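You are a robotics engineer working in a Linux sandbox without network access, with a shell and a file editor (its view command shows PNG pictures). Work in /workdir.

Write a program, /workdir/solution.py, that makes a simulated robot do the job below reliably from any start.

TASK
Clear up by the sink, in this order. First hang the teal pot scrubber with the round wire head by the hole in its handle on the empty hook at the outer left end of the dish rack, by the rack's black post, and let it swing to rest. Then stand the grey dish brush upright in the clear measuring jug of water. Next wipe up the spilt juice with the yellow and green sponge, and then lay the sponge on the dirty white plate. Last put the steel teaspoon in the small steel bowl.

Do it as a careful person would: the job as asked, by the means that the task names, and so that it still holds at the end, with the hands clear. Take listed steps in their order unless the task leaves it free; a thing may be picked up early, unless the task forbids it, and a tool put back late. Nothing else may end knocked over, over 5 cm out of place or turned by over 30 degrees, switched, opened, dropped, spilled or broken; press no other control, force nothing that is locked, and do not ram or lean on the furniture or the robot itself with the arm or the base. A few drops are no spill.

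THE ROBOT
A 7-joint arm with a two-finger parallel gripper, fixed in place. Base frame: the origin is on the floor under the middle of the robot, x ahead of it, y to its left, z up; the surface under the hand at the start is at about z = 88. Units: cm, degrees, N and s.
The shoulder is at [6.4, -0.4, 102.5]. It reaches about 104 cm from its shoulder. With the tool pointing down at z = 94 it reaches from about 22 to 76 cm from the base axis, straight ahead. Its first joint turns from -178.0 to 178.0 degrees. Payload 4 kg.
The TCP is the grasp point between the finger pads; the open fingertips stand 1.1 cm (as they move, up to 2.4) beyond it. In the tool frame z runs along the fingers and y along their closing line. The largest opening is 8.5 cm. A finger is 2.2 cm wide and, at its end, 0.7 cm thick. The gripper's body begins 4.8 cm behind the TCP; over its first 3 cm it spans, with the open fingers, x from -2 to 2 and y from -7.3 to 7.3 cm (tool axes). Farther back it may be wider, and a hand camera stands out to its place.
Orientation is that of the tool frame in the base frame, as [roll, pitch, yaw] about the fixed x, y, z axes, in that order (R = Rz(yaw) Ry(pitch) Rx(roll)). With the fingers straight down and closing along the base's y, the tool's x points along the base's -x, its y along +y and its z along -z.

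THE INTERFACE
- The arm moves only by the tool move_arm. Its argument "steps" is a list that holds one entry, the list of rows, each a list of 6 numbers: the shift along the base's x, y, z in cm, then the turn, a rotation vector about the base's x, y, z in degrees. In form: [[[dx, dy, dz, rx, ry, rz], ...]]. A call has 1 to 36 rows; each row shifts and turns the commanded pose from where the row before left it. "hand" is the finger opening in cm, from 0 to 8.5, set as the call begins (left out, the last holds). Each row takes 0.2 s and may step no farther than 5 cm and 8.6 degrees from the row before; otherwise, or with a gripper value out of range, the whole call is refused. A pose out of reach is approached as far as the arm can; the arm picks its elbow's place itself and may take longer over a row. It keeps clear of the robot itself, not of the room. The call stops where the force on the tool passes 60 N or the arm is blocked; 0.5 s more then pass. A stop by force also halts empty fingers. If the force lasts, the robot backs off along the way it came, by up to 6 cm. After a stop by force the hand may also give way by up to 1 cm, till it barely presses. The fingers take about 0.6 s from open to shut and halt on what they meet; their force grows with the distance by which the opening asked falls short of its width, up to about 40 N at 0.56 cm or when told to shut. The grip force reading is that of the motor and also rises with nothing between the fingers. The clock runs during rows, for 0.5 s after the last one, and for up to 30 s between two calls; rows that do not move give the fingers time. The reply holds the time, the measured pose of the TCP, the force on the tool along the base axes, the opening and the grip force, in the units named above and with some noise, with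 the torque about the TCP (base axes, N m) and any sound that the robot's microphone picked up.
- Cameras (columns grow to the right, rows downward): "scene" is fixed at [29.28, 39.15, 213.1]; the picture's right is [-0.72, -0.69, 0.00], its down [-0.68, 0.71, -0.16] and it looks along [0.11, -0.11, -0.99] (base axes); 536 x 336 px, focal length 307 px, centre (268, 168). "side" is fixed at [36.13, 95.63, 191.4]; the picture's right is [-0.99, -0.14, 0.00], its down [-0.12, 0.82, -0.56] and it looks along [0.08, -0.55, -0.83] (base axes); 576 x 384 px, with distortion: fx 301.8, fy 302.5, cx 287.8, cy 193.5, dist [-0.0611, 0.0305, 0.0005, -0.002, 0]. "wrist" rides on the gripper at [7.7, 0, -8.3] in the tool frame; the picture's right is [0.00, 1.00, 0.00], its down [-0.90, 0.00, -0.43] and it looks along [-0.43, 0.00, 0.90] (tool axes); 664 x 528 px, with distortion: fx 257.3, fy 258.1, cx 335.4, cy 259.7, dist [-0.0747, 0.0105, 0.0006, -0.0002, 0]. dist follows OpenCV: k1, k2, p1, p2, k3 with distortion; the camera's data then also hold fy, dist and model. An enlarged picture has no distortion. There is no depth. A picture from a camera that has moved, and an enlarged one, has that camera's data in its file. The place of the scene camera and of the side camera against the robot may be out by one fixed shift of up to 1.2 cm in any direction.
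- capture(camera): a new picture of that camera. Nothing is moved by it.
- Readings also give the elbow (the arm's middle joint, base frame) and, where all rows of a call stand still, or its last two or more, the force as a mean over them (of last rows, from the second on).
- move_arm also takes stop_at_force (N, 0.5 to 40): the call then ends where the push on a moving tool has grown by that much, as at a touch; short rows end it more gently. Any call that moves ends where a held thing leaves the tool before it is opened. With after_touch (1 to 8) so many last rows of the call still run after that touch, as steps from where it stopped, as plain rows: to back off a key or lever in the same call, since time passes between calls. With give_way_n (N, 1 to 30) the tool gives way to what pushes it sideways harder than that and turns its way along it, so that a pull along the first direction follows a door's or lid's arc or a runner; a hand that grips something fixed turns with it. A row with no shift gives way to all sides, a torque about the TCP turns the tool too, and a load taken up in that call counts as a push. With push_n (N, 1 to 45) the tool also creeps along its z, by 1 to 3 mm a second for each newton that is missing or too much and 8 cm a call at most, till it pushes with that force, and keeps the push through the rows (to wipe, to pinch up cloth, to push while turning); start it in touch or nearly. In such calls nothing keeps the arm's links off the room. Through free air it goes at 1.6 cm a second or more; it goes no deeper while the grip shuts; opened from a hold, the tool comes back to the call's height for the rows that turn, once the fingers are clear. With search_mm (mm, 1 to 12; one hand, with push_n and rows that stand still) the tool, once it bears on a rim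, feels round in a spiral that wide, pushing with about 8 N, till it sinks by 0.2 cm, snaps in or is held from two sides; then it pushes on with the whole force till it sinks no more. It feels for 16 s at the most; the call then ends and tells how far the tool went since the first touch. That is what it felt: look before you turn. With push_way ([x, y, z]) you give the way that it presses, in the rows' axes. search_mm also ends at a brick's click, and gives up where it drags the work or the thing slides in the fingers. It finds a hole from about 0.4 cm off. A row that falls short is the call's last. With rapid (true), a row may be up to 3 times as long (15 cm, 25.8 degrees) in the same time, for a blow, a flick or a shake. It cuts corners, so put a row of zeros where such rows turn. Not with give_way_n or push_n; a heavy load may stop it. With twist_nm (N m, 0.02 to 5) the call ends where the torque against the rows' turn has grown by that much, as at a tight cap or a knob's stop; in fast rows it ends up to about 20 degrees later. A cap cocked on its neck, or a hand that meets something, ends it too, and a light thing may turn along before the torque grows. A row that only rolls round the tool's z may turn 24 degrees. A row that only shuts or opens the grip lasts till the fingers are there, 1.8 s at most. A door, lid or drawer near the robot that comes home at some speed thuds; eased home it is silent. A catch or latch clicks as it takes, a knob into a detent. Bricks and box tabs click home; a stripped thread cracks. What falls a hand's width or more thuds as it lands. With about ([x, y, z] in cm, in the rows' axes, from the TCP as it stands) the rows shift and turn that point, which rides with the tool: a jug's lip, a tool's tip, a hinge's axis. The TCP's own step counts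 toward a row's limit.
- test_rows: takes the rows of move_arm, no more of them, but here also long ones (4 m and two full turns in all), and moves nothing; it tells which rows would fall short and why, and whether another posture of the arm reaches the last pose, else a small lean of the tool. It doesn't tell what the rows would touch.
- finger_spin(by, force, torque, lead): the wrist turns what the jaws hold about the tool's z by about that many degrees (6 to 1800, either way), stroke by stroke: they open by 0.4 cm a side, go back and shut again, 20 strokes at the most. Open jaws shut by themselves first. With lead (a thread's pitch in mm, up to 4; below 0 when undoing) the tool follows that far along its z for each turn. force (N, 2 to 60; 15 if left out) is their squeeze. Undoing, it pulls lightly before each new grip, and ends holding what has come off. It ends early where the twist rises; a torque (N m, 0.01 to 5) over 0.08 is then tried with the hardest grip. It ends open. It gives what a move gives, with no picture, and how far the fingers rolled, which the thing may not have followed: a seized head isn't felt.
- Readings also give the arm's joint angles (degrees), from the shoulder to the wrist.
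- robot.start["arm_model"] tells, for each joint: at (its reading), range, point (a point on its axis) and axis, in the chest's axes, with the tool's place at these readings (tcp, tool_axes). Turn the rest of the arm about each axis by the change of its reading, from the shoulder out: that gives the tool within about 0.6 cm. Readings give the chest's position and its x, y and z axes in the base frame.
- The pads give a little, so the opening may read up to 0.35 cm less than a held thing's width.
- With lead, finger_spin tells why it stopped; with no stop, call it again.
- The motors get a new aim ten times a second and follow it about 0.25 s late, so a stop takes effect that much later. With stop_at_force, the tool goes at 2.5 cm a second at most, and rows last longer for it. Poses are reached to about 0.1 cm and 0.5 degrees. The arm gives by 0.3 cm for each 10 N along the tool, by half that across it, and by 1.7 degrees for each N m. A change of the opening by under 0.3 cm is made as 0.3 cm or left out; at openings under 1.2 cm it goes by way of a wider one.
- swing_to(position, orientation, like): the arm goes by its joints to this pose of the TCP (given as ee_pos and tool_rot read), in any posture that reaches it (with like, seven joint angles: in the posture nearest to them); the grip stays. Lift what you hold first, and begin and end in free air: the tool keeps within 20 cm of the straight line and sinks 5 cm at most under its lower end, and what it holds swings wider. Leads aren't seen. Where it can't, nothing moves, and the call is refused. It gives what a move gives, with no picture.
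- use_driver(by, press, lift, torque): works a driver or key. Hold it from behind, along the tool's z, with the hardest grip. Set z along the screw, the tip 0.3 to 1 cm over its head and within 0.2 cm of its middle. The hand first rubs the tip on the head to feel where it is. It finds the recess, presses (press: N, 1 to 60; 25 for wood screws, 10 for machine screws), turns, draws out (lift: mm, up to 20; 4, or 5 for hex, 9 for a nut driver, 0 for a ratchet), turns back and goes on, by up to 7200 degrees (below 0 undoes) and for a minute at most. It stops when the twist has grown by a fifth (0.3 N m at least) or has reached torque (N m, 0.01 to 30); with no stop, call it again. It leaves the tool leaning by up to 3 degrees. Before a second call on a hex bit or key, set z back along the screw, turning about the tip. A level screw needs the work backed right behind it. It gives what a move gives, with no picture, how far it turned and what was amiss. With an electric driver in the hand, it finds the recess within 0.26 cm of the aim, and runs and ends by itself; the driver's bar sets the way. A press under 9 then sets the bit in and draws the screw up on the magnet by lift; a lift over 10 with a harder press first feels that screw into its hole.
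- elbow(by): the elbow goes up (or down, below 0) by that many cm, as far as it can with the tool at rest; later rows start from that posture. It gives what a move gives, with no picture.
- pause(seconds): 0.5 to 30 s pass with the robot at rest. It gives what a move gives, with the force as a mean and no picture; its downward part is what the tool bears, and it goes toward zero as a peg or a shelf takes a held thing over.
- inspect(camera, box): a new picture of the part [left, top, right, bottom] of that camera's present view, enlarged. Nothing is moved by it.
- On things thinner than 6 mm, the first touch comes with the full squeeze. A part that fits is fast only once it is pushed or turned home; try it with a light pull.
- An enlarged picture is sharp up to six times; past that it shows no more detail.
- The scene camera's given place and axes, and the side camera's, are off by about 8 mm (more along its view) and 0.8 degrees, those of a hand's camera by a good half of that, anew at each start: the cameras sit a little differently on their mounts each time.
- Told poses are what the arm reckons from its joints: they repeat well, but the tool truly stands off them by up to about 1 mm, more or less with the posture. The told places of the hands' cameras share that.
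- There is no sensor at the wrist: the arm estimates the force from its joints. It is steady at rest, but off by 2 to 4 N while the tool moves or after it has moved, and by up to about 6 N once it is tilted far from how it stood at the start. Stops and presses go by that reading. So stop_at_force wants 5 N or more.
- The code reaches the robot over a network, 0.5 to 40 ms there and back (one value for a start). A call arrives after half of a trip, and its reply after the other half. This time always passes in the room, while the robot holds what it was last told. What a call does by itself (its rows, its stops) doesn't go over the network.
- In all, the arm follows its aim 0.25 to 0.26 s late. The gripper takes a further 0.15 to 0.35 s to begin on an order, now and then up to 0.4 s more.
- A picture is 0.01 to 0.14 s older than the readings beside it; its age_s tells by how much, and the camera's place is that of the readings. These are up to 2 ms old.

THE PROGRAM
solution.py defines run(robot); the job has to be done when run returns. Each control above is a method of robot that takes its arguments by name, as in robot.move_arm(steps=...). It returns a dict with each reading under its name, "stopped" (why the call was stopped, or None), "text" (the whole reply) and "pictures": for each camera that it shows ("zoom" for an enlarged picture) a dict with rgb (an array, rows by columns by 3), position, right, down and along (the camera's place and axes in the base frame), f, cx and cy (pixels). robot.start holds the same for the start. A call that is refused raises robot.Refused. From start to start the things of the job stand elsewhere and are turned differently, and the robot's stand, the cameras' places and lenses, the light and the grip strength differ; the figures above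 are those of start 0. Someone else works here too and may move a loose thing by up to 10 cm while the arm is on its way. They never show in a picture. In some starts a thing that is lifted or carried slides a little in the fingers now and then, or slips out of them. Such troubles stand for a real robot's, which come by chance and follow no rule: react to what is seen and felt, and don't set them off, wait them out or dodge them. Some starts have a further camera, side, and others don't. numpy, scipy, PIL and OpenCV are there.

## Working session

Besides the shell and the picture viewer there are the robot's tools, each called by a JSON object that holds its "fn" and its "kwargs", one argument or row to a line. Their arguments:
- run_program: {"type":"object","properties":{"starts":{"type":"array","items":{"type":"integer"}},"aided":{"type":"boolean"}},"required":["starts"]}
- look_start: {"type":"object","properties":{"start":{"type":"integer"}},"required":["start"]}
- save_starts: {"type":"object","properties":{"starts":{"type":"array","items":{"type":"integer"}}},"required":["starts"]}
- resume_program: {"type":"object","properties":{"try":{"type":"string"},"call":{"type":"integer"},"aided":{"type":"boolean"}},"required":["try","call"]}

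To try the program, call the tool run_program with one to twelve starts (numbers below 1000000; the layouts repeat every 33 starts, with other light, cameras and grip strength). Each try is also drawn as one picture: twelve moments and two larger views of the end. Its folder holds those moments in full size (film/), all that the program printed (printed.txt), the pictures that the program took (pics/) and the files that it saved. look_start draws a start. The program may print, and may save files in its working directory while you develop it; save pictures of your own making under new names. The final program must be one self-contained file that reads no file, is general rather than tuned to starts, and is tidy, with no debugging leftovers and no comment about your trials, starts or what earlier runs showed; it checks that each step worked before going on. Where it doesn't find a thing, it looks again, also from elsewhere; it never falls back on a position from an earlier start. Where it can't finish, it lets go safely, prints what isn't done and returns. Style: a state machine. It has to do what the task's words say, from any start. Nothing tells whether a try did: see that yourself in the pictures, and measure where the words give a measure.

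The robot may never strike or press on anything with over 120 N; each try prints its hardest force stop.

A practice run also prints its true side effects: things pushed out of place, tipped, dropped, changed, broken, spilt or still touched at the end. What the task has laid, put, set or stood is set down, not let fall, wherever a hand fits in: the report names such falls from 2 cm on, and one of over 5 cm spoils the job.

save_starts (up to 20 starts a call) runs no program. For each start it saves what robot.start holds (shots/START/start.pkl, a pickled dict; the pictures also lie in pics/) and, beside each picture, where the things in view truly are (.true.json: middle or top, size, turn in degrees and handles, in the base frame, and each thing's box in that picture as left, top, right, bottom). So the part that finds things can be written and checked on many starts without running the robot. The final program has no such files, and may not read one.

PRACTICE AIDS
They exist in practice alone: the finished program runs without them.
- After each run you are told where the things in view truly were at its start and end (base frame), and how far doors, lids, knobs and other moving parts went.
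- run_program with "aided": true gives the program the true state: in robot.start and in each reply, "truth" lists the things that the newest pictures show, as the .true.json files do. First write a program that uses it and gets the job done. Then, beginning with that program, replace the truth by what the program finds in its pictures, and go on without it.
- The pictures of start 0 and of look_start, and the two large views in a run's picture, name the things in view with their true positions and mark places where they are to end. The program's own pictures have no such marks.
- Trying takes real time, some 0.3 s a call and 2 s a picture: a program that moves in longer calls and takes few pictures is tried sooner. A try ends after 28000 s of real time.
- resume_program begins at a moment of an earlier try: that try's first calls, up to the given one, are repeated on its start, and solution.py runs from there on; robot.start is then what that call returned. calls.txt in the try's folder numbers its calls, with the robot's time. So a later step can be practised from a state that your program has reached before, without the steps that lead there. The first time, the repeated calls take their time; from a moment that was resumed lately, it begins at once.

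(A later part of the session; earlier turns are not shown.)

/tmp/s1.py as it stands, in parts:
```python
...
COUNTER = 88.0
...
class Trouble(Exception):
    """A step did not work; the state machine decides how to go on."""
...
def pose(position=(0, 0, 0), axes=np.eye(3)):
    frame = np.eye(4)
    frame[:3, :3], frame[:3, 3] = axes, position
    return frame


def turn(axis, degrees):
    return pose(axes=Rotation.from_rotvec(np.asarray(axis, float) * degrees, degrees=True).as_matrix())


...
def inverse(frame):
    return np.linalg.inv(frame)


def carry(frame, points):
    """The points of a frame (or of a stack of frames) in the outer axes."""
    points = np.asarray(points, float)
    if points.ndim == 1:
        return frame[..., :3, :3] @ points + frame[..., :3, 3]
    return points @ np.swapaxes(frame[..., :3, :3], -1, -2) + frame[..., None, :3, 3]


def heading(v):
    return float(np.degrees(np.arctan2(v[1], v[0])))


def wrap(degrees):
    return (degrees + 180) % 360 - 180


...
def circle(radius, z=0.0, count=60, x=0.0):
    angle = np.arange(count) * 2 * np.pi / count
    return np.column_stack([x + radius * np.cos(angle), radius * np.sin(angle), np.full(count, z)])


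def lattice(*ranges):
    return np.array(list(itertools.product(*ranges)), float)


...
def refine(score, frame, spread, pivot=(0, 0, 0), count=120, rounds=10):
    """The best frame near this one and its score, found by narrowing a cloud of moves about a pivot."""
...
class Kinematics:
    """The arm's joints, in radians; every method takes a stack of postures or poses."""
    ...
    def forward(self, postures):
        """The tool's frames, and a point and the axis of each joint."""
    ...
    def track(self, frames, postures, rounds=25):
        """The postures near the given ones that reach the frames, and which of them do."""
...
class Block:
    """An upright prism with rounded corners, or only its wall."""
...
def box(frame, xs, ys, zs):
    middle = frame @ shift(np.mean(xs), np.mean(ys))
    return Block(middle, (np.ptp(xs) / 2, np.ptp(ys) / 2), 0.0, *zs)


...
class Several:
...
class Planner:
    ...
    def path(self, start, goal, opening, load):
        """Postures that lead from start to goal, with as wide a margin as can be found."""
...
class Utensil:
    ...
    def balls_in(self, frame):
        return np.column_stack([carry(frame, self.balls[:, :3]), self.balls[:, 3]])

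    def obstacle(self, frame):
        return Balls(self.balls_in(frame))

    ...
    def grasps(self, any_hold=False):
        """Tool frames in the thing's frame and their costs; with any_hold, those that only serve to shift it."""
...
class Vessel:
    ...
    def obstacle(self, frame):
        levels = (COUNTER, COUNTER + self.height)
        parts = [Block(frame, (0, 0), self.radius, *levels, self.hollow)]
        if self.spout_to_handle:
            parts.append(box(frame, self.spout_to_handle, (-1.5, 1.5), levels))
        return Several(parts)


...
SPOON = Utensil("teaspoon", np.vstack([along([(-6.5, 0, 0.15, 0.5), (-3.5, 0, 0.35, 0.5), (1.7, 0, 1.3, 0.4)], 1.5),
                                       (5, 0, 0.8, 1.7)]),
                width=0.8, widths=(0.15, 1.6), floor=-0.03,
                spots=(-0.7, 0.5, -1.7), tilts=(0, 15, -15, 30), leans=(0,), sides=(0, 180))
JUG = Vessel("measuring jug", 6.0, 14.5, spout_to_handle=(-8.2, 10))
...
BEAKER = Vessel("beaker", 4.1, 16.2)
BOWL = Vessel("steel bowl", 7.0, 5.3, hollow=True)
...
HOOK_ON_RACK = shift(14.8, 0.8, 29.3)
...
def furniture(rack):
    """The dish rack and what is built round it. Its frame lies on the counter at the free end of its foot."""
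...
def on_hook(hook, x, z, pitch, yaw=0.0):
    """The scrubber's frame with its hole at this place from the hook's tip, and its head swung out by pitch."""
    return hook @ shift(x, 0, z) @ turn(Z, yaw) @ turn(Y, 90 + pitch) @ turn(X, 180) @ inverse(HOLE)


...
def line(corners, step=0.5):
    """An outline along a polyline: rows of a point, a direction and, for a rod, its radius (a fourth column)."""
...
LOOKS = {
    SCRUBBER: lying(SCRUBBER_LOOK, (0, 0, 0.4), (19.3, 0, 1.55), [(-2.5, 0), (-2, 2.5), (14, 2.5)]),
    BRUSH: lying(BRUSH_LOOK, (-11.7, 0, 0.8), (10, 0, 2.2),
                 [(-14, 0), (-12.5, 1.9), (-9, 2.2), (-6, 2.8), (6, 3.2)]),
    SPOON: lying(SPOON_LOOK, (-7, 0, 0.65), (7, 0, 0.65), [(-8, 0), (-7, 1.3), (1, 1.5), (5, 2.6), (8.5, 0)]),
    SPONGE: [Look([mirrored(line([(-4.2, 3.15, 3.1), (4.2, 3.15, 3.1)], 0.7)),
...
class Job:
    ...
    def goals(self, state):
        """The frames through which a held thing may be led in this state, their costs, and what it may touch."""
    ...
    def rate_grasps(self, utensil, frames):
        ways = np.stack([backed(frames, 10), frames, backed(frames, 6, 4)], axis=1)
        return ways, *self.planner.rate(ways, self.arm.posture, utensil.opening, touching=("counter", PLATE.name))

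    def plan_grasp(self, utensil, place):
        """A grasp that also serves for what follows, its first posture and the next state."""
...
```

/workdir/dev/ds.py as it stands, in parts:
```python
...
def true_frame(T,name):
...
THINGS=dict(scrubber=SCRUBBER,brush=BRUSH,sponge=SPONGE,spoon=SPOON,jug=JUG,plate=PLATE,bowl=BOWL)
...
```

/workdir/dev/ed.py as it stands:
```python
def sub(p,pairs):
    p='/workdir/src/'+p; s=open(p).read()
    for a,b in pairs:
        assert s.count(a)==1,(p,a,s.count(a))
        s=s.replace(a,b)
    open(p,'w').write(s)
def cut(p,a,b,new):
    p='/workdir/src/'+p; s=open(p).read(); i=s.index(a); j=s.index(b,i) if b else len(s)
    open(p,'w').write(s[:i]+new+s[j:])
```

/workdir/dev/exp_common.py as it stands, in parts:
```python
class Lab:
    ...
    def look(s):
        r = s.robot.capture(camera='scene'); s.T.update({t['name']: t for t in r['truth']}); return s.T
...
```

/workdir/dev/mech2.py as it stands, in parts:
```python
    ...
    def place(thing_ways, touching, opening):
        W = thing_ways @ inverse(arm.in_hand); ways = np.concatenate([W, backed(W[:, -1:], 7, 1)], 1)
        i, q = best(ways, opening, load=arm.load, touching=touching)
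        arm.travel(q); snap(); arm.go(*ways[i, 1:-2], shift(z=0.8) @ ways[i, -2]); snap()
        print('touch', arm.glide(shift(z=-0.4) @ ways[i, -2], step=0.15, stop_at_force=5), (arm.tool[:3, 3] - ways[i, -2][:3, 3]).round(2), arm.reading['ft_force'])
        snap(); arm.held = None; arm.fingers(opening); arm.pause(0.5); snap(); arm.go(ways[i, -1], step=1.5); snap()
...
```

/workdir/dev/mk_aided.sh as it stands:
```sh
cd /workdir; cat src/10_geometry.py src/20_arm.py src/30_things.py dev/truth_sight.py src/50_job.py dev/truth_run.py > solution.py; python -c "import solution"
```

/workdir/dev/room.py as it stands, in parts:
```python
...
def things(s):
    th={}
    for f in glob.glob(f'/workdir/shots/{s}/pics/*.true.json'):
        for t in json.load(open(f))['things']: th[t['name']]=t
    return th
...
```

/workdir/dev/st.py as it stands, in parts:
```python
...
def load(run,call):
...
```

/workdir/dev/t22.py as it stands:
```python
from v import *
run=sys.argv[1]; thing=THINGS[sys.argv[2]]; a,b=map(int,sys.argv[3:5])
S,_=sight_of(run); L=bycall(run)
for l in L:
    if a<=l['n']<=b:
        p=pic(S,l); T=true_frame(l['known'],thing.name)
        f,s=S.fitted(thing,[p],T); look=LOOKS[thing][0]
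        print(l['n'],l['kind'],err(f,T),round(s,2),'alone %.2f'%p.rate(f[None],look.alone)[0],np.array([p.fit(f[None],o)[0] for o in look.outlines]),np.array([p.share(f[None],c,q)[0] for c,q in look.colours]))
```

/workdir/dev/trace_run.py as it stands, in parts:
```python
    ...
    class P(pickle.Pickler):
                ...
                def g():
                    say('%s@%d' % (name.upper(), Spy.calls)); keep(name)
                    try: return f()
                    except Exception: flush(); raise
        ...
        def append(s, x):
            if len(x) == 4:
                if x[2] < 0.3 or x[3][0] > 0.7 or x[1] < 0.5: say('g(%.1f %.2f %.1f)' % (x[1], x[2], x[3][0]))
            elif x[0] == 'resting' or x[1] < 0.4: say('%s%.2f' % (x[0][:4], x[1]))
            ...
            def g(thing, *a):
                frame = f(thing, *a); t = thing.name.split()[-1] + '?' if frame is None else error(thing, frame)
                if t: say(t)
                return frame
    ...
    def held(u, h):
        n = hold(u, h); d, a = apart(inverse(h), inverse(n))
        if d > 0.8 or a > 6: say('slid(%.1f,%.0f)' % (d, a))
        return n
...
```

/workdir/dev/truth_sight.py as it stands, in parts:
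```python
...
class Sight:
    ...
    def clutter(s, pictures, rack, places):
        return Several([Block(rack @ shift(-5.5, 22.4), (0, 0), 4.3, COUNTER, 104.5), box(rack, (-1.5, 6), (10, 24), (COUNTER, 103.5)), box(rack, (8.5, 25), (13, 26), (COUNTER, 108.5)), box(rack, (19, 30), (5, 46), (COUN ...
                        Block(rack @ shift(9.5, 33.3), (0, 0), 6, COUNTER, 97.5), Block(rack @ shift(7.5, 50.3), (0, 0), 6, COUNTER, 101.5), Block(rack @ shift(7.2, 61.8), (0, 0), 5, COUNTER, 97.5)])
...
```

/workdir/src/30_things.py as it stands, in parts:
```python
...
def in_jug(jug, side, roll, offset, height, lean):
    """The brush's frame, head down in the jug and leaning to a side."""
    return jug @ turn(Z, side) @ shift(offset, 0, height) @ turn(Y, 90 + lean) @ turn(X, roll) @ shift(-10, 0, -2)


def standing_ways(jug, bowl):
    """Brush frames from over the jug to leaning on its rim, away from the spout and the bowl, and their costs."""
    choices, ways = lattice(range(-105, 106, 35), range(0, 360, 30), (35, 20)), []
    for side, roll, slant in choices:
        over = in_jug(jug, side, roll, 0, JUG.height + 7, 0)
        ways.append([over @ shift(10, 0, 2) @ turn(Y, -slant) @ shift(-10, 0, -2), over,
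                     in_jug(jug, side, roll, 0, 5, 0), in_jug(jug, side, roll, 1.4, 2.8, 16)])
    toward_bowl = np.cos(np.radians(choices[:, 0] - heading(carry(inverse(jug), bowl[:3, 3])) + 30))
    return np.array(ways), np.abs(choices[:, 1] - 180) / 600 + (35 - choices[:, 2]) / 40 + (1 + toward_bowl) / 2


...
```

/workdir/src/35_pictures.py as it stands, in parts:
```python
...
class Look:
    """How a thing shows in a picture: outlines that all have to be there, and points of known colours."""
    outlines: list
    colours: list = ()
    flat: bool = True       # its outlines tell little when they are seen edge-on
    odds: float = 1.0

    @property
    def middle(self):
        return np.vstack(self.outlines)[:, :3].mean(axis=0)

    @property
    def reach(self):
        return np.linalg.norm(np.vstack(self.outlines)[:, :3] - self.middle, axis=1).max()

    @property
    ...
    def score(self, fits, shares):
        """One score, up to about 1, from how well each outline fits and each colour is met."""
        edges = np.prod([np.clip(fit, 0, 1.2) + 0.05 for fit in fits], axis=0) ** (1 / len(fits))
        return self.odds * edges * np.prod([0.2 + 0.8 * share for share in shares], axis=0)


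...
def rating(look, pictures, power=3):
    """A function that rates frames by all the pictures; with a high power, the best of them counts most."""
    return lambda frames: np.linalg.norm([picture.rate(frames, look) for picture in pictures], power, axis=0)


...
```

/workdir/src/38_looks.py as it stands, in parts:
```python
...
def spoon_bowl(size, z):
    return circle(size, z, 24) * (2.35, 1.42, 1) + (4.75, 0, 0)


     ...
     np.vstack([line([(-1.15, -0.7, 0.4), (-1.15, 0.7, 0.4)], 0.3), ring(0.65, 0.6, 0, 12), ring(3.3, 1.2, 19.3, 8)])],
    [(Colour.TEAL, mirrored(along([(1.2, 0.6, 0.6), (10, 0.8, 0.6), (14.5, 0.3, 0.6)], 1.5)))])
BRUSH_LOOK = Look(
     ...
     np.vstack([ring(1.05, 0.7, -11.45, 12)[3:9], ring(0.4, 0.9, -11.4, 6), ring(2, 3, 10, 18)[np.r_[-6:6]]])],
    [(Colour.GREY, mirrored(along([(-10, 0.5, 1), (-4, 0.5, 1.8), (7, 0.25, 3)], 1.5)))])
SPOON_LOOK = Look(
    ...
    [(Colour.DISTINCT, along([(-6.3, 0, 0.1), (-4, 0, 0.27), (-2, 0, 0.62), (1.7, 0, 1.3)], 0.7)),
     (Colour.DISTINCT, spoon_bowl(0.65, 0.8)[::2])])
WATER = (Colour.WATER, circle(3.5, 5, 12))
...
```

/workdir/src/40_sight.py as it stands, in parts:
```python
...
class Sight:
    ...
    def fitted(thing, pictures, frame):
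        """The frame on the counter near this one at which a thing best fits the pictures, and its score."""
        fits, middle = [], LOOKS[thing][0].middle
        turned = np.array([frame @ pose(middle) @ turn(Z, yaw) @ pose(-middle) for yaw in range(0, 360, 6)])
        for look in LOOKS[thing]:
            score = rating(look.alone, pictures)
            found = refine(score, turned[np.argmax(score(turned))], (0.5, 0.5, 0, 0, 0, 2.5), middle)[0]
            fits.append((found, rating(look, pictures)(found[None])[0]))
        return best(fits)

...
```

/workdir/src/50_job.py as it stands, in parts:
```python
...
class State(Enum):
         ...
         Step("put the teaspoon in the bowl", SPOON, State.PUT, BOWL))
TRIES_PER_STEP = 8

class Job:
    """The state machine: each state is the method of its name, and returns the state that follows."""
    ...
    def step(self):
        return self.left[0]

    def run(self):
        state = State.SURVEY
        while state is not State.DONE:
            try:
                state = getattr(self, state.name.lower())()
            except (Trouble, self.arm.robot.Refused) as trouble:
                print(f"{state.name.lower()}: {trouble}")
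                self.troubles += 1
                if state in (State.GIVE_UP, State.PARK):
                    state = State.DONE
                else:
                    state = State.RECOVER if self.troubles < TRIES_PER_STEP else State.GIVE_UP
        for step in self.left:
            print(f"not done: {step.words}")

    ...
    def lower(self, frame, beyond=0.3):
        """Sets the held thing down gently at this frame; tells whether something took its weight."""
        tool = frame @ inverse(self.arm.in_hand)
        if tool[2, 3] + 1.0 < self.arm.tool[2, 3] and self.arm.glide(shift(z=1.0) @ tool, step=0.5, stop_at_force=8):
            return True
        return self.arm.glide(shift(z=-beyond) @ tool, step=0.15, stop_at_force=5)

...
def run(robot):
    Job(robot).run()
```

```bash
cd /workdir/dev; cat room.py | head -30; python - <<'E'
from ed import *
sub('35_pictures.py',[("""    odds: float = 1.0
""","""    odds: float = 1.0
    crowded: float = 0.0    # the share of its score that it keeps where the counter round it is not bare
""")])
sub('40_sight.py',[("""            found = refine(score, turned[np.argmax(score(turned))], (0.5, 0.5, 0, 0, 0, 2.5), middle)[0]
            fits.append((found, rating(look, pictures)(found[None])[0]))
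""","""            found, alone = refine(score, turned[np.argmax(score(turned))], (0.5, 0.5, 0, 0, 0, 2.5), middle)
            fits.append((found, max(rating(look, pictures)(found[None])[0], look.crowded * alone)))
""")])
sub('38_looks.py',[("""(14.5, 0.3, 0.6)], 1.5)))])""","""(14.5, 0.3, 0.6)], 1.5)))], crowded=0.6)"""),
("""(7, 0.25, 3)], 1.5)))])""","""(7, 0.25, 3)], 1.5)))], crowded=0.55)"""),
("""spoon_bowl(0.65, 0.8)[::2])])""","""spoon_bowl(0.65, 0.8)[::2])], crowded=0.32)""")])
sub('30_things.py',[("in_jug(jug, side, roll, 1.4, 2.8, 16)","in_jug(jug, side, roll, -0.3, 3.0, 21)"),
("range(0, 360, 30), (35, 20)), []","range(0, 360, 30), (35, 20, 0)), []")])
E
python t22.py 027_start5 brush 66 84 | cut -c1-50
```

```text
import json,pickle,glob,numpy as np
def things(s):
    th={}
    for f in glob.glob(f'/workdir/shots/{s}/pics/*.true.json'):
        for t in json.load(open(f))['things']: th[t['name']]=t
    return th
def frame(s):
    th=things(s)
    if 'can opener hook' in th:
        h=th['can opener hook']; a=np.radians(h['yaw']+90); p=np.array(h['top'][:2]); q=np.array([86,8.])
    else:
        h=th['steel bowl']; a=np.radians(h['yaw']+90); p=np.array(h['centre'][:2]); q=np.array([81.5,-5])
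    R=np.array([[np.cos(a),-np.sin(a)],[np.sin(a),np.cos(a)]])
    return R,p-R@q,np.degrees(a)   # base = R room + t
if __name__=='__main__':
  allth={}
  for s in range(33):
    R,t,a=frame(s); th=things(s)
    print(s,'robot in room',np.round(-R.T@t,1),(a+180)%360-180)
    for n,v in th.items():
        c=v.get('centre',v.get('top'))
        p=R.T@(np.array(c[:2])-t)
        allth.setdefault(n,[]).append((s,round(p[0],1),round(p[1],1),c[2],None if 'yaw' not in v else round((v['yaw']-a+180)%360-180),v.get('size')))
  for n,l in allth.items():
    u=set((x[1],x[2]) for x in l)
    A=np.array([x[1:3] for x in l])
    print(n,l[0][5],'z',l[0][3],len(l))
    if A.std(0).max()>0.3: print('    ',' '.join(f'{x[0]}:({x[1]},{x[2]},{x[4]})' for x in l))
    else: print('    ',l[0][1:5])
70 wrist [-0.3  -0.17  0.26] 0.31 alone 0.57 [0.51
71 zoom [-0.37 -0.24  0.15] 0.37 alone 0.67 [0.72 
72 zoom [-0.35 -0.24  0.27] 0.37 alone 0.67 [0.74 
73 zoom [-0.35 -0.24  0.26] 0.37 alone 0.67 [0.74 
75 wrist [-0.46 -0.09  0.48] 0.3 alone 0.54 [0.48 
76 zoom [-0.49 -0.03  0.22] 0.33 alone 0.60 [0.51 
77 zoom [-0.13 -0.27  1.42] 0.32 alone 0.59 [0.68 
78 zoom [-0.53 -0.07  0.11] 0.33 alone 0.59 [0.54 
80 wrist [-0.14  0.01  0.13] 0.35 alone 0.63 [0.66
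81 zoom [-0.21 -0.02  0.16] 0.36 alone 0.66 [0.67 
82 zoom [-0.21 -0.02  0.17] 0.36 alone 0.65 [0.67 
83 zoom [-0.24 -0.03  0.16] 0.36 alone 0.65 [0.67 
```

```bash
cd /workdir/dev; cat > fake.py <<'E'
# kinematic stand-in for the robot: checks planning and the state machine offline.  fake.py mode starts...
import sys,pickle,time,glob,io,contextlib,os; sys.path[:0]=['/workdir','/workdir/dev']
from room import things,frame as roomframe
from ds import *
class World:
    class Refused(Exception): pass
    def __init__(s,n,mode,seed):
        s.start=pickle.load(open(f'/workdir/shots/{n}/start.pkl','rb')); s.k=Kinematics(s.start); s.g=g=np.random.default_rng([n,seed]); s.mode=mode
        s.q=np.radians(s.start['joint angles']); s.w=8.5; s.clock=0; T=things(n); s.calls=0; s.rack=true_frame(T,'rack'); s.out=[]
        s.P={t:true_frame(T,t.name) for t in THINGS.values()}
        if s.P[JUG] is None: s.P[JUG]=s.rack@shift(g.uniform(-19,-7),g.uniform(-5,5))@turn(Z,g.uniform(0,360))
        s.P[BEAKER]=s.rack@shift(-5.5,22.4); r=s.rack
        s.clutter=Several([box(r,(-1.5,6),(10,24),(COUNTER,103.5)),box(r,(8.5,25),(13,26),(COUNTER,108.5)),Block(r@shift(9.5,33.3),(0,0),6,COUNTER,97.5),Block(r@shift(7.5,50.3),(0,0),6,COUNTER,101.5),Block(r@shift(7.2,61.8),(0,0),5,COUNTER,97.5)])
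        s.held=None; s.slip=None
        for t in THINGS.values():
            if t.name.split()[-1] in mode: s.P[t]=s.free(t,s.P[t],10,30)
    def on_counter(s,pts):
        x,y,_=np.moveaxis(carry(inverse(s.rack),pts),-1,0); return (x>-43)&(y>-8)&(x<20)&(y<75)
    def free(s,t,F,reach,yaw):
        for _ in range(500):
            a=s.g.uniform(0,6.3); m=LOOKS[t][0].middle*(1,1,0); G=shift(*(reach*s.g.uniform(.1,1)**.5*np.array([np.cos(a),np.sin(a)])))@F@pose(m)@turn(Z,s.g.uniform(-yaw,yaw))@pose(-m)
            B=t.balls_in(G) if isinstance(t,Utensil) else np.insert(carry(G,circle(t.radius,1,16)),3,.5,axis=1)
            obs=[u.obstacle(f) for u,f in s.P.items() if u is not t]+[s.clutter,*furniture(s.rack).values()]
            if s.on_counter(B[:,:3]).all() and all((o.gap(B[:,:3])-B[:,3]).min()>0 for o in obs): return G
            reach+=0.02
        return F
    tool=property(lambda s:s.k.forward(s.q[None])[0][0])
    def rd(s,stopped=None):
        F=s.tool; s.calls+=1
        if s.held and s.slip is not None and s.calls>s.slip:
            t=s.held; G=F@s.in_hand; s.P[t]=s.free(t,shift(*G[:2,3],COUNTER)@turn(Z,heading(G[:3,0])),4,40); s.held=None; s.w=0; s.out.append('slip'); s.slip=None
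        return {'ee_pos':F[:3,3],'tool_rot':Rotation.from_matrix(F[:3,:3]).as_euler('xyz',degrees=True),'joint angles':np.degrees(s.q),'grip_width':s.w,'finger_force':30,'stopped':stopped,'clock':s.clock}
    def pause(s,seconds): s.clock+=seconds; return s.rd()
    def move_arm(s,steps,hand=None,stop_at_force=None):
        u=s.job.step.utensil if s.job.left else None
        if hand is not None:
            if u and hand==u.squeeze and not s.held:
                s.held=u; s.in_hand=inverse(s.tool)@s.P[u]; s.w=u.width if u.squeeze==0 else u.squeeze+.15
                s.slip=s.calls+s.g.integers(2,5) if 'slip' in s.mode and s.g.random()<.4 else None
            else:
                s.w=hand
                if s.held: s.P[s.held]=s.tool@s.in_hand; s.held=None
        F=s.tool
        for r in steps[0]:
            assert np.linalg.norm(r[:3])<=5 and np.linalg.norm(r[3:])<=8.6
            F=pose(F[:3,3]+r[:3],Rotation.from_rotvec(r[3:],degrees=True).as_matrix()@F[:3,:3]); q,ok=s.k.track(F[None],s.q[None]); s.q=q[0]; s.clock+=.2
            if not ok[0] and s.out[-1:]!=['short']: s.out.append('short')
        s.clock+=.5
        return s.rd('as much as was asked' if stop_at_force==5 else None)
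    def swing_to(s,position,orientation,like):
        s.clock+=0.6+0.05*np.abs(np.array(like)-np.degrees(s.q)).max(); s.q=np.radians(like); return s.rd()
class Clutter:
    def __init__(s,*a): pass
    def forget(s,o): pass
    def gap(s,p): return W.clutter.gap(p)
    def bare(s,p):
        obs=[u.obstacle(f) for u,f in W.P0.items()]+[W.clutter]
        return np.all(W.on_counter(p)&(np.min([o.gap(p) for o in obs],axis=0)>1),axis=1)
class Sight:
    def __init__(s,robot,arm):
        sc=robot.start['pictures']['scene']; p,d=np.array(sc['position']),np.array(sc['along']); s.middle=p+d*(COUNTER-p[2])/d[2]
    def picture(s): pass
    def enlarged(s,*a): pass
    def rack(s,p): return W.rack
    def locate(s,t,p=None): return W.P[t]
    search=locate
    def gone(s,*a): return False
    def spill(s,p): return carry(W.rack@shift(-27,30.8),circle(4.2))
    def traces(s,p): return None
    def hook(s,p,g): return W.rack@HOOK_ON_RACK
    def hold(s,u,h): return h
    def hanging(s,h): return on_hook(h,1.3,-1.25,0)
    def resting(s,u,v,p): return W.P[u] if np.linalg.norm((W.P[u]-p)[:2,3])<12 else None
class Traced(Job):
    def rate_goals(s,u,h,near,*a):
        p,c=Job.rate_goals(s,u,h,near,*a)
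        if s.arm.held and os.environ.get('V'): W.out.append('%s %.1f(%d)'%(s.step.state.name,c.min(),np.isfinite(c).sum()))
        return p,c
    def shift(s): W.out.append('SHIFT '+s.step.utensil.name); return Job.shift(s)
def go(n,mode,seed=0):
    global W
    W=World(n,mode,seed); W.P0=dict(W.P); W.job=job=Traced(W); b=io.StringIO()
    with contextlib.redirect_stdout(b): job.run()
    L=[l for l in b.getvalue().splitlines() if 'slipped' not in l]; L=[l for i,l in enumerate(L) if l not in L[:i] and not(l.startswith('not done') and L[i-1].startswith('not done'))]
    o=[x for x in W.out if x!='slip']
    if L or o: print(n,seed,' '.join(o[:8]),'|','; '.join(L),flush=True)
    return W
if __name__=='__main__':
    mode,seed=sys.argv[1],int(sys.argv[2])
    for n in eval(sys.argv[3]): go(n,mode,seed)
E
python - <<'E'
from ed import *
sub('50_job.py',[("""                print(f"{state.name.lower()}: {trouble}")
                self.troubles += 1
                if state in (State.GIVE_UP, State.PARK):
                    state = State.DONE
                else:
                    state = State.RECOVER if self.troubles < TRIES_PER_STEP else State.GIVE_UP
""","""                print(f"{state.name.lower()}: {trouble}")
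                state = State.DONE if state in (State.GIVE_UP, State.PARK) else State.RECOVER
            if state in (State.RECOVER, State.SHIFT):
                self.troubles += 1
                if self.troubles >= TRIES_PER_STEP:
                    state = State.GIVE_UP
"""),("TRIES_PER_STEP = 8","TRIES_PER_STEP = 14")])
E
export OMP_NUM_THREADS=1; time (V=1 python fake.py none 0 'range(0,33,2)' > /tmp/a.txt 2>&1 & V=1 python fake.py none 0 'range(1,33,2)' > /tmp/b.txt 2>&1; wait); cat /tmp/a.txt /tmp/b.txt
```

```text
Traceback (most recent call last):
  File "/workdir/dev/fake.py", line 90, in <module>
    for n in eval(sys.argv[3]): go(n,mode,seed)
                                ~~^^^^^^^^^^^^^
  File "/workdir/dev/fake.py", line 83, in go
    with contextlib.redirect_stdout(b): job.run()
                                        ~~~~~~~^^
  File "all", line 1226, in run
  File "all", line 1298, in survey
  File "all", line 1041, in picture
AttributeError: 'World' object has no attribute 'capture'
Traceback (most recent call last):
  File "/workdir/dev/fake.py", line 90, in <module>
    for n in eval(sys.argv[3]): go(n,mode,seed)
                                ~~^^^^^^^^^^^^^
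  File "/workdir/dev/fake.py", line 83, in go
    with contextlib.redirect_stdout(b): job.run()
                                        ~~~~~~~^^
  File "all", line 1226, in run
  File "all", line 1298, in survey
  File "all", line 1041, in picture
AttributeError: 'World' object has no attribute 'capture'
real	0m1.638s
user	0m2.026s
sys	0m0.777s
```

```bash
cd /workdir/dev; sed -i 's/^class Traced(Job):/import vis; vis.Sight=Sight; vis.Clutter=Clutter\nclass Traced(Job):/' fake.py
export OMP_NUM_THREADS=1 OPENBLAS_NUM_THREADS=1; time (V=1 python fake.py none 0 'range(0,33,2)' > /tmp/a.txt 2>&1 & V=1 python fake.py none 0 'range(1,33,2)' > /tmp/b.txt 2>&1; wait); cat /tmp/a.txt /tmp/b.txt
```

```text
0 0 HANG 2.1(6) STAND 0.9(56) WIPE 0.1(24) LAY 0.2(9) PUT 1.8(8) | 
2 0 HANG 2.1(6) STAND 1.0(46) WIPE 0.1(14) LAY 0.3(6) PUT 1.8(7) | 
4 0 HANG 2.0(6) SHIFT dish brush STAND 0.4(101) STAND 1.0(53) WIPE 0.2(22) LAY 0.2(23) PUT 2.4(1) | 
6 0 HANG 2.2(6) SHIFT dish brush STAND 0.6(94) STAND 0.9(50) WIPE 0.2(17) LAY 0.1(14) PUT 2.0(3) | 
8 0 HANG 2.1(6) STAND 0.8(71) WIPE 0.4(24) LAY 0.2(10) PUT 1.5(11) | 
10 0 HANG 2.1(6) STAND 1.0(78) WIPE 0.1(24) LAY 0.2(24) PUT 1.5(12) | 
12 0 HANG 2.2(6) STAND 0.8(50) WIPE 0.1(22) LAY 0.3(24) PUT 1.8(11) | 
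14 0 HANG 1.9(3) STAND 0.8(93) WIPE 0.2(22) LAY 0.5(7) PUT 1.7(9) | 
16 0 HANG 2.1(6) STAND 0.8(61) WIPE 0.1(24) LAY 0.2(10) PUT 2.3(7) | 
18 0 HANG 2.1(6) STAND 0.8(77) WIPE 0.5(7) LAY 0.2(5) PUT 1.8(12) | 
20 0 HANG 2.1(6) STAND 0.9(62) WIPE 0.1(18) LAY 0.3(3) PUT 2.0(6) | 
22 0 HANG 1.8(3) STAND 0.7(87) WIPE 0.3(14) LAY 0.2(14) PUT 1.7(9) | 
24 0 HANG 1.8(6) STAND 1.7(32) WIPE 0.2(10) LAY 0.4(7) PUT 1.9(4) | 
26 0 HANG 2.1(6) SHIFT dish brush STAND 0.6(84) STAND 1.3(56) WIPE 0.2(16) LAY 0.2(11) PUT 2.0(7) | 
28 0 HANG 2.2(6) STAND 0.9(56) WIPE 0.1(24) LAY 0.2(10) PUT 1.7(8) | 
30 0 HANG 2.1(6) STAND 0.8(86) WIPE 0.1(22) LAY 0.3(24) PUT 1.5(9) | 
32 0 HANG 2.1(6) STAND 0.9(48) WIPE 0.5(10) LAY 0.2(12) PUT 1.6(9) | 
1 0 HANG 2.1(6) SHIFT dish brush STAND 0.7(120) STAND 1.1(53) WIPE 0.1(23) LAY 0.1(13) PUT 1.5(10) | 
3 0 HANG 2.2(6) STAND 0.8(81) WIPE 0.3(24) LAY 0.2(14) PUT 1.6(12) | 
5 0 HANG 2.1(6) STAND 0.9(63) WIPE 0.3(21) LAY 0.1(15) PUT 2.0(6) | 
7 0 HANG 2.1(6) STAND 1.0(54) WIPE 0.2(22) LAY 0.1(23) PUT 1.5(9) | 
9 0 HANG 2.1(6) STAND 1.4(35) WIPE 0.4(6) LAY 0.2(5) PUT 2.0(3) | 
11 0 HANG 2.2(6) STAND 0.9(81) WIPE 0.1(24) LAY 0.2(7) PUT 1.5(10) | 
13 0 HANG 2.1(6) STAND 1.7(18) WIPE 0.7(16) LAY 0.2(14) PUT 2.3(6) | 
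15 0 HANG 2.2(6) STAND 0.8(56) WIPE 0.5(11) LAY 0.2(13) PUT 2.4(1) | 
17 0 HANG 2.1(6) STAND 1.4(45) WIPE 0.1(18) LAY 0.3(6) PUT 2.6(1) | 
19 0 HANG 2.1(6) STAND 1.2(64) WIPE 0.1(24) LAY 0.2(5) PUT 1.5(9) | 
21 0 HANG 2.1(6) SHIFT dish brush STAND 0.6(73) STAND 0.8(83) WIPE 0.4(10) LAY 0.3(11) PUT 1.5(10) | 
23 0 HANG 2.1(6) STAND 1.0(51) WIPE 0.3(14) LAY 0.4(6) PUT 1.7(9) | 
25 0 HANG 2.0(6) STAND 0.8(75) WIPE 0.1(22) LAY 0.1(23) PUT 2.4(8) | 
27 0 HANG 2.2(6) STAND 0.9(55) WIPE 0.4(20) LAY 0.1(15) PUT 2.2(10) | 
29 0 HANG 2.0(6) STAND 1.8(26) WIPE 0.1(22) LAY 0.2(22) PUT 2.5(6) | 
31 0 HANG 2.1(6) STAND 1.7(23) WIPE 0.3(14) LAY 0.2(11) PUT 2.1(2) | 
real	3m35.314s
user	7m2.:00s
sys	0m0.394s
```

```bash
cd /workdir/dev; cat > t25.py <<'E'
from ds import *
# things that moved although the arm had not got to them, and slips
seen=set()
for f in sorted(glob.glob('runs/*/log*.json')):
    run=f.split('/')[1]; L=json.load(open(f)); s=int(run.split('start')[1]); last={}; out=[]; touched=set()
    for l in L:
        if 'truth' not in l: continue
        if l.get('held'): touched.add(l['held'])
        for n,t in l['truth'].items():
            if 'centre' not in t: continue
            c=np.array(t['centre'])
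            if n in last and n not in touched and np.linalg.norm(c-last[n])>2 and (s,n) not in seen: out.append('%s %.1f %s %s'%(n,np.linalg.norm(c-last[n]),l['step'][:5],'<'.join(l['stack'][:3]))); seen.add((s,n))
            last[n]=c
    if out: print(run,out)
E
python t25.py; cd ..; grep -o "^[a-z]*: the [a-z ]* slipped" runs/*/printed.txt | sed 's/runs.//; s/.printed.txt//; s/: the / /; s/ slipped//' | uniq -c | awk '{$1=$1};1' | tr '\n' ';'
```

```text
017_start0 ['plastic beaker 3.4 hang  find_hook<g<run', 'mug 28.6 lay t find<approach<set_down', 'teaspoon 17.2 put t find<recover<g']
017_start4 ['plastic beaker 3.4 hang  overlook<survey<g', 'dish brush 7.8 stand find<pick<g', 'mug 28.6 stand find<pick<g']
017_start6 ['plastic beaker 3.4 hang  find<pick<g', 'dish brush 38.5 stand find<pick<g', 'mug 28.6 wipe  find<pick<g', 'teaspoon 7.6 put t find<recover<g']
018_start11 ['plastic beaker 3.4 hang  find_hook<g<run', 'mug 28.6 wipe  find<pick<g']
018_start15 ['plastic beaker 3.4 hang  overlook<survey<g', 'mug 28.6 stand gone<confirm<pick', 'steel bowl 3.8 put t look_at<find<recover']
018_start18 ['plastic beaker 3.4 hang  find_hook<g<run', 'mug 28.6 stand gone<confirm<pick']
018_start19 ['plastic beaker 3.4 hang  find_hook<g<run', 'mug 28.6 stand gone<confirm<pick']
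018_start2 ['plastic beaker 3.4 hang  find<pick<g', 'mug 28.6 stand gone<confirm<pick']
018_start20 ['plastic beaker 3.4 hang  find<pick<g', 'pot scrubber 7.2 hang  gone<confirm<pick', 'mug 28.6 stand gone<confirm<pick']
018_start24 ['plastic beaker 3.4 hang  overlook<survey<g', 'pot scrubber 5.6 hang  gone<confirm<pick', 'mug 28.6 stand gone<confirm<pick']
018_start26 ['plastic beaker 3.4 hang  find<pick<g', 'pot scrubber 9.2 hang  gone<confirm<pick', 'dish brush 60.7 stand look_at<find<recover', 'mug 28.6 wipe  find<pick<g', 'teaspoon 51.0 put t look_at<find<recover']
018_start29 ['plastic beaker 3.4 hang  find_hook<g<run', 'pot scrubber 7.0 hang  gone<confirm<pick', 'mug 28.6 lay t hold<approach<set_down']
018_start31 ['plastic beaker 3.4 hang  find<pick<g', 'dish brush 4.8 stand gone<confirm<pick', 'mug 28.6 stand gone<confirm<pick']
018_start7 ['plastic beaker 3.4 hang  find_hook<g<run', 'mug 28.6 stand gone<confirm<pick']
018_start9 ['plastic beaker 3.4 hang  find<pick<g', 'mug 28.6 stand gone<confirm<pick']
023_start1 ['plastic beaker 3.4 hang  survey<g<run', 'mug 28.6 wipe  search<g<find']
023_start3 ['plastic beaker 3.4 hang  survey<g<run', 'mug 28.6 stand gone<confirm<pick']
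025_start10 ['plastic beaker 3.4 hang  find_hook<g<run', 'mug 28.6 wipe  search<g<find']
025_start12 ['plastic beaker 3.4 hang  find_hook<g<run', 'mug 28.6 stand gone<confirm<pick']
025_start13 ['plastic beaker 3.4 hang  find_hook<g<run', 'mug 28.6 stand gone<confirm<pick']
025_start14 ['plastic beaker 3.4 hang  find_hook<g<run', 'mug 28.6 stand gone<confirm<pick']
025_start3 ['dish brush 7.9 stand search<g<find']
025_start5 ['plastic beaker 3.4 hang  search<g<find', 'mug 28.6 stand gone<confirm<pick']
026_start21 ['plastic beaker 3.4 hang  find_hook<g<run']
027_start21 ['mug 28.6 lay t gone<confirm<set_down']
1 017_start0:pick teaspoon;1 017_start0:put teaspoon;1 017_start6:put teaspoon;1 017_start6:pick teaspoon;1 018_start15:put teaspoon;1 018_start2:pick teaspoon;1 018_start24:put teaspoon;4 018_start26:pick pot scrubber;1 018_start26:shift dish brush;1 018_start26:put teaspoon;1 018_start9:put teaspoon;1 023_start0:hang pot scrubber;1 023_start0:put teaspoon;1 027_start13:pick pot scrubber;8 027_start13:pick dish brush;1 027_start5:stand dish brush;
```

```bash
cd /workdir/dev; cat > t26.py <<'E'
from fake import *
import fake
for n in eval(sys.argv[1]):
    class Stop(Exception): pass
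    def put(s):
        a=s.arm; g=inverse(a.in_hand); print(n,'grasp x %.1f tilt %.0f side %d'%(g[0,3],np.degrees(np.arctan2(g[0,2],-g[2,2])),g[0,0]<0),'jug',carry(inverse(s.rack),s.places[JUG][:3,3])[:2].round(0))
        use=s.goals(State.PUT); C=lattice(range(0, 360, 15), range(-45, 46, 15), (0, 1)); h=heading(s.places[BOWL][:3,0])-heading(s.rack[:3,0]); C[:,0]=wrap(C[:,0]+h).round()
        c=s.rate_goals(SPOON,a.in_hand,a.posture,*use)[1]; print('   ',C[np.isfinite(c)].astype(int).tolist())
        O=dict(s.planner.obstacles); o=[]
        for drop in list(O):
            s.planner.obstacles={k:v for k,v in O.items() if k!=drop}; k=np.isfinite(s.rate_goals(SPOON,a.in_hand,a.posture,*use)[1]).sum()
            if k>np.isfinite(c).sum(): o.append('%s %d'%(drop,k))
        s.planner.obstacles=O; print('    without:',o)
        o=[]
        for spot,tilt,side in lattice((-0.7,-3,-5),(-30,-15,0,15,30,45),(0,180)):
            u=replace(SPOON,spots=(spot,),tilts=(tilt,),sides=(side,)); g=u.grasps()[0]
            if len(g):
                c=s.rate_goals(SPOON,inverse(g[0]),a.posture,*use)[1]
                if np.isfinite(c).any(): o.append('%g/%g/%d:%d,%.1f'%(spot,tilt,side>0,np.isfinite(c).sum(),c.min()))
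        print('   ',' '.join(o))
        raise Stop
    Traced.put=put
    W=fake.W=World(n,'none',0); W.P0=dict(W.P); W.job=Traced(W)
    try: W.job.run()
    except Stop: pass
E
export OMP_NUM_THREADS=1 OPENBLAS_NUM_THREADS=1; python t26.py '[4,17]' > /tmp/a.txt & python t26.py '[15,31]' >/tmp/b.txt; wait; cat /tmp/a.txt /tmp/b.txt
```

```text
4 grasp x -1.7 tilt 0 side 1 jug [-13.   5.]
    [[45, -30, 1]]
    without: ['shelf 23', 'steel bowl 15']
    -0.7/-15/0:9,2.2 -0.7/-15/1:9,2.1 -0.7/0/0:1,3.0 -0.7/0/1:3,2.5 -0.7/30/1:1,3.2 -3/-30/0:2,2.5 -3/-30/1:2,2.6 -3/-15/0:10,1.9 -3/-15/1:10,1.8 -3/0/0:7,2.4 -3/0/1:8,2.3 -3/15/0:13,2.3 -3/15/1:15,2.2 -3/30/0:5,2.4 -3/30/1:6,2.0 -3/45/0:9,1.4 -3/45/1:10,1.5 -5/-30/1:3,2.6 -5/-15/0:11,2.2 -5/-15/1:13,1.8 -5/0/0:17,1.2 -5/0/1:17,1.7 -5/15/0:12,2.1 -5/15/1:8,2.1 -5/30/0:5,2.1 -5/30/1:6,2.2 -5/45/0:11,2.2 -5/45/1:11,1.4
17 grasp x -0.7 tilt 0 side 1 jug [-9. -3.]
    [[60, -30, 1]]
    without: ['shelf 20', 'hanging utensils 5', 'steel bowl 9']
    -0.7/-15/0:5,2.0 -0.7/-15/1:4,2.2 -0.7/0/1:1,2.6 -3/-30/0:1,2.8 -3/-30/1:1,2.9 -3/-15/0:6,2.2 -3/-15/1:6,2.0 -3/0/0:3,2.3 -3/0/1:4,2.4 -3/15/0:6,2.3 -3/15/1:9,2.3 -3/30/0:4,2.5 -3/30/1:4,2.6 -3/45/0:6,1.5 -3/45/1:3,1.6 -5/-30/1:2,2.9 -5/-15/0:3,2.6 -5/-15/1:6,2.0 -5/0/0:7,1.9 -5/0/1:10,1.8 -5/15/0:5,2.5 -5/15/1:6,2.3 -5/30/0:4,2.1 -5/30/1:4,2.3 -5/45/0:9,2.2 -5/45/1:5,1.3
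15 grasp x -0.7 tilt 0 side 1 jug [-11.   3.]
    [[60, -30, 1]]
    without: ['shelf 20', 'hanging utensils 5', 'steel bowl 16']
    -0.7/-15/0:8,2.0 -0.7/-15/1:10,1.5 -0.7/0/0:1,3.2 -0.7/0/1:1,2.4 -3/-30/0:2,2.7 -3/-30/1:2,2.4 -3/-15/0:9,2.1 -3/-15/1:10,1.9 -3/0/0:6,2.3 -3/0/1:7,2.3 -3/15/0:13,2.2 -3/15/1:13,2.1 -3/30/0:5,2.4 -3/30/1:5,2.4 -3/45/0:8,1.4 -3/45/1:8,1.4 -5/-30/1:3,2.3 -5/-15/0:7,2.4 -5/-15/1:12,1.5 -5/0/0:17,1.3 -5/0/1:17,1.6 -5/15/0:11,2.0 -5/15/1:7,2.0 -5/30/0:5,2.0 -5/30/1:5,2.1 -5/45/0:10,2.2 -5/45/1:10,1.1
31 grasp x -0.2 tilt -15 side 0 jug [-7. -2.]
    [[-105, 30, 0], [-105, 30, 1]]
    without: ['hanging utensils 9', 'measuring jug 4', 'steel bowl 4']
    -0.7/-15/0:2,2.1 -0.7/-15/1:2,2.1 -3/-30/0:1,2.8 -3/-15/0:3,2.3 -3/-15/1:3,1.9 -3/0/0:1,2.5 -3/0/1:1,2.6 -3/15/1:5,2.4 -3/30/0:2,2.8 -3/30/1:2,3.0 -3/45/0:3,2.2 -3/45/1:2,2.3 -5/-15/0:2,2.7 -5/-15/1:4,2.6 -5/0/0:2,2.2 -5/0/1:4,1.9 -5/15/0:1,2.9 -5/15/1:2,2.4 -5/30/0:2,2.1 -5/30/1:2,2.4 -5/45/0:3,2.2 -5/45/1:2,1.5
```

```bash
cd /workdir; grep -A3 "^SPOON = " runs/017_start0/solution.py runs/018_start2/solution.py runs/023_start0/solution.py | cut -c1-220; cd dev; export OMP_NUM_THREADS=1 OPENBLAS_NUM_THREADS=1; time (python fake.py slip,brush,teaspoon,sponge,scrubber 0 'range(0,33,2)' > /tmp/a.txt 2>&1 & python fake.py slip,brush,teaspoon,sponge,scrubber 0 'range(1,33,2)' > /tmp/b.txt 2>&1; wait); cat /tmp/a.txt /tmp/b.txt
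```

```text
runs/017_start0/solution.py:SPOON = Utensil("teaspoon", np.vstack([along([(-6.5, 0, 0.5, 0.6), (2, 0, 0.7, 0.5)], 1.5), (4.8, 0, 0.7, 1.6)]),
runs/017_start0/solution.py-                width=0.8, widths=(0.15, 1.6), floor=0.1,
runs/017_start0/solution.py-                spots=(-2.5, -4), tilts=(0, 15, -15, 30), leans=(0,), sides=(0, 180))
runs/017_start0/solution.py-JUG = Vessel("measuring jug", 6.0, 14.5, spout_to_handle=(-8.2, 10))
--
runs/018_start2/solution.py:SPOON = Utensil("teaspoon", np.vstack([along([(-6.5, 0, 0.5, 0.6), (2, 0, 0.7, 0.5)], 1.5), (4.8, 0, 0.7, 1.6)]),
runs/018_start2/solution.py-                width=0.8, widths=(0.15, 1.6), floor=0.1,
runs/018_start2/solution.py-                spots=(-2.5, -4), tilts=(0, 15, -15, 30), leans=(0,), sides=(0, 180))
runs/018_start2/solution.py-JUG = Vessel("measuring jug", 6.0, 14.5, spout_to_handle=(-8.2, 10))
--
runs/023_start0/solution.py:SPOON = Utensil("teaspoon", np.vstack([along([(-6.5, 0, 0.15, 0.5), (-3.5, 0, 0.35, 0.5), (1.7, 0, 1.3, 0.4)], 1.5),
runs/023_start0/solution.py-                                       (5, 0, 0.8, 1.7)]),
runs/023_start0/solution.py-                width=0.8, widths=(0.15, 1.6), floor=-0.03,
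runs/023_start0/solution.py-                spots=(-0.7, 0.5, -1.7), tilts=(0, 15, -15, 30), leans=(0,), sides=(0, 180))
0 0  | pick: the teaspoon cannot be gripped where it lies; not done: put the teaspoon in the bowl
4 0 SHIFT dish brush SHIFT dish brush SHIFT dish brush SHIFT dish brush SHIFT dish brush | 
6 0 SHIFT dish brush SHIFT dish brush | 
8 0 SHIFT dish brush SHIFT dish brush | 
12 0 SHIFT pot scrubber SHIFT pot scrubber | 
18 0 SHIFT sponge SHIFT sponge SHIFT sponge SHIFT sponge SHIFT sponge SHIFT sponge SHIFT sponge SHIFT sponge | 
20 0 SHIFT teaspoon | 
22 0 SHIFT sponge SHIFT sponge SHIFT sponge SHIFT sponge SHIFT sponge SHIFT sponge SHIFT sponge SHIFT sponge | 
24 0 SHIFT dish brush SHIFT sponge SHIFT sponge SHIFT sponge SHIFT sponge SHIFT sponge SHIFT sponge SHIFT sponge | 
26 0 SHIFT dish brush SHIFT dish brush SHIFT dish brush SHIFT dish brush | pick: the sponge cannot be gripped where it lies; not done: wipe up the juice
28 0 SHIFT pot scrubber | 
1 0 SHIFT dish brush SHIFT dish brush SHIFT dish brush | 
5 0 SHIFT pot scrubber | 
9 0 SHIFT dish brush SHIFT dish brush SHIFT dish brush | 
13 0 SHIFT sponge SHIFT sponge SHIFT sponge SHIFT sponge SHIFT sponge SHIFT sponge SHIFT sponge SHIFT sponge | 
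17 0 SHIFT sponge SHIFT sponge SHIFT sponge SHIFT sponge SHIFT sponge SHIFT sponge SHIFT sponge SHIFT sponge | 
19 0 SHIFT dish brush | 
21 0 SHIFT dish brush | 
29 0  | pick: the pot scrubber cannot be gripped where it lies; not done: hang the pot scrubber on the hook
real	6m32.613s
user	11m43.299s
sys	0m1.223s
```

```bash
cd /workdir/dev; cat > t27.py <<'E'
from fake import *
import fake
def plan(s,u,place):
    r=inverse(s.rack)@place; 
    try: g,p,st=Job.plan_grasp(s,u,place)
    except Trouble: g=None; st=State.GIVE_UP
    if st in(State.SHIFT,State.GIVE_UP) and len(seen)<3:
        O=dict(s.planner.obstacles); o=[]; G=u.grasps()[0]
        k0=np.isfinite(s.rate_grasps(u,place@G)[2]).sum()
        for drop in list(O):
            s.planner.obstacles={k:v for k,v in O.items() if k!=drop}; k=np.isfinite(s.rate_grasps(u,place@G)[2]).sum()
            if k>k0: o.append('%s %d'%(drop,k))
        s.planner.obstacles=O; seen.append(1)
        print(n,u.name,st.name,r[:2,3].round(0),round(heading(r[:3,0])),'base',place[:2,3].round(0),'grasps',k0,o,[round(float(s.rate_goals(u,inverse(G[0]),s.home,*s.goals(t.state))[1].min()),1) for t in s.left if t.utensil is u],file=sys.stderr)
    if g is None: raise Trouble('cannot')
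    return g,p,st
Traced.plan_grasp=plan
import vis; vis.TRIES_PER_STEP=5
for n in eval(sys.argv[1]): seen=[]; go(n,'slip,brush,teaspoon,sponge,scrubber',0)
E
export OMP_NUM_THREADS=1 OPENBLAS_NUM_THREADS=1; python t27.py '[0,18,22,13]' 2> /tmp/a.txt >/dev/null & python t27.py '[26,29,17]' 2>/tmp/b.txt >/dev/null; wait; cat /tmp/a.txt /tmp/b.txt
```

```text
0 teaspoon GIVE_UP [17. 35.] -99 base [87. 42.] grasps 0 [] [3.0]
0 teaspoon GIVE_UP [17. 35.] -99 base [87. 42.] grasps 0 [] [3.0]
0 teaspoon GIVE_UP [17. 35.] -99 base [87. 42.] grasps 0 [] [3.0]
18 sponge SHIFT [-12.  29.] 156 base [58. 36.] grasps 24 ['beaker 31'] [inf, inf]
18 sponge SHIFT [-16.  48.] -156 base [54. 55.] grasps 24 [] [inf, inf]
18 sponge SHIFT [-18.  42.] -72 base [52. 49.] grasps 23 ['beaker 26', 'dish brush 25'] [inf, inf]
22 sponge SHIFT [-18.  26.] -163 base [52. 33.] grasps 30 [] [inf, 0.4]
22 sponge SHIFT [-23.  18.] 60 base [47. 25.] grasps 38 [] [inf, 0.4]
22 sponge SHIFT [-24.  14.] 140 base [46. 21.] grasps 41 ['shelf 45', 'dish brush 44'] [inf, 0.4]
13 sponge SHIFT [-5. 51.] -160 base [65. 48.] grasps 21 ['clutter 22'] [inf, 0.4]
13 sponge SHIFT [-11.  39.] -92 base [59. 36.] grasps 16 ['beaker 28'] [inf, 0.4]
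13 sponge SHIFT [-13.  42.] -60 base [57. 39.] grasps 21 ['beaker 29'] [inf, 0.4]
26 dish brush SHIFT [-10.  60.] -96 base [ 72. -55.] grasps 0 [] [1.5]
26 dish brush SHIFT [-4. 50.] 142 base [ 62. -61.] grasps 0 [] [1.5]
26 dish brush SHIFT [-21.  23.] 158 base [ 35. -44.] grasps 0 [] [1.5]
29 pot scrubber GIVE_UP [7. 8.] 177 base [ 72. -10.] grasps 0 [] [2.1]
29 pot scrubber GIVE_UP [7. 8.] 177 base [ 72. -10.] grasps 0 [] [2.1]
29 pot scrubber GIVE_UP [7. 8.] 177 base [ 72. -10.] grasps 0 [] [2.1]
17 sponge SHIFT [-9. 33.] -178 base [61. 40.] grasps 24 ['beaker 26'] [inf, inf]
17 sponge SHIFT [-23.  30.] -60 base [47. 37.] grasps 44 ['beaker 46', 'dish brush 46'] [inf, inf]
17 sponge SHIFT [-20.  25.] -21 base [50. 33.] grasps 32 ['teaspoon 34', 'beaker 37'] [inf, inf]
```

```bash
cd /workdir/dev; cat > t28.py <<'E'
from fake import *
import fake
tr=[]
def swing_to(s,position,orientation,like):
    q=np.radians(like)
    if s.held:
        k=int(np.degrees(np.abs(q-s.q).max())/4)+2; F=s.k.forward(np.linspace(s.q,q,k))[0]@s.in_hand
        tr.append((s.held.name,carry(inverse(s.rack),carry(F,LOOKS[s.held][0].middle)),s.job.step.state.name))
    return old(s,position,orientation,like)
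old=World.swing_to; World.swing_to=swing_to
for n in eval(sys.argv[1]): go(n,'none',0)
pickle.dump(tr,open(sys.argv[2],'wb'))
E
cat > t29.py <<'E'
import pickle,numpy as np,cv2
tr=pickle.load(open('/tmp/a.pkl','rb'))+pickle.load(open('/tmp/b.pkl','rb')); ims=[]
for name in('pot scrubber','dish brush','sponge','teaspoon'):
    im=np.full((400,600,3),255,np.uint8); P=lambda x,y:(int(380-4*y),int(120-4*x))
    cv2.rectangle(im,P(-43,-8),P(27,90),(0,0,0)); cv2.rectangle(im,P(-1,10),P(27,70),(150,150,150)); cv2.circle(im,P(-5.5,22.4),17,(150,150,150)); cv2.circle(im,P(11.5,-12.2),28,(150,150,150)); cv2.line(im,P(0,0),P(22,0),(0,0,0),3)
    H=[]
    for n,p,st in tr:
        if n==name:
            H+=list(p[:,2])
            for a,b in zip(p,p[1:]): h=np.clip(a[2]/50,0,1); cv2.line(im,P(*a[:2]),P(*b[:2]),(int(255*(1-h)),0,int(255*h)),1,cv2.LINE_AA)
    cv2.putText(im,'%s h50 %.0f h90 %.0f max %.0f n %d'%(name,*np.percentile(H,[50,90,100]),len(H)),(5,390),0,.6,(0,0,0)); ims.append(im)
cv2.imwrite('/workdir/view/a.png',np.vstack([np.hstack(ims[:2]),np.hstack(ims[2:])]))
E
export OMP_NUM_THREADS=1 OPENBLAS_NUM_THREADS=1; python t28.py 'range(0,33,2)' /tmp/a.pkl > /tmp/a.txt & python t28.py 'range(1,33,2)' /tmp/b.pkl >/tmp/b.txt; wait; python t29.py
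```

```text
(no output)
```

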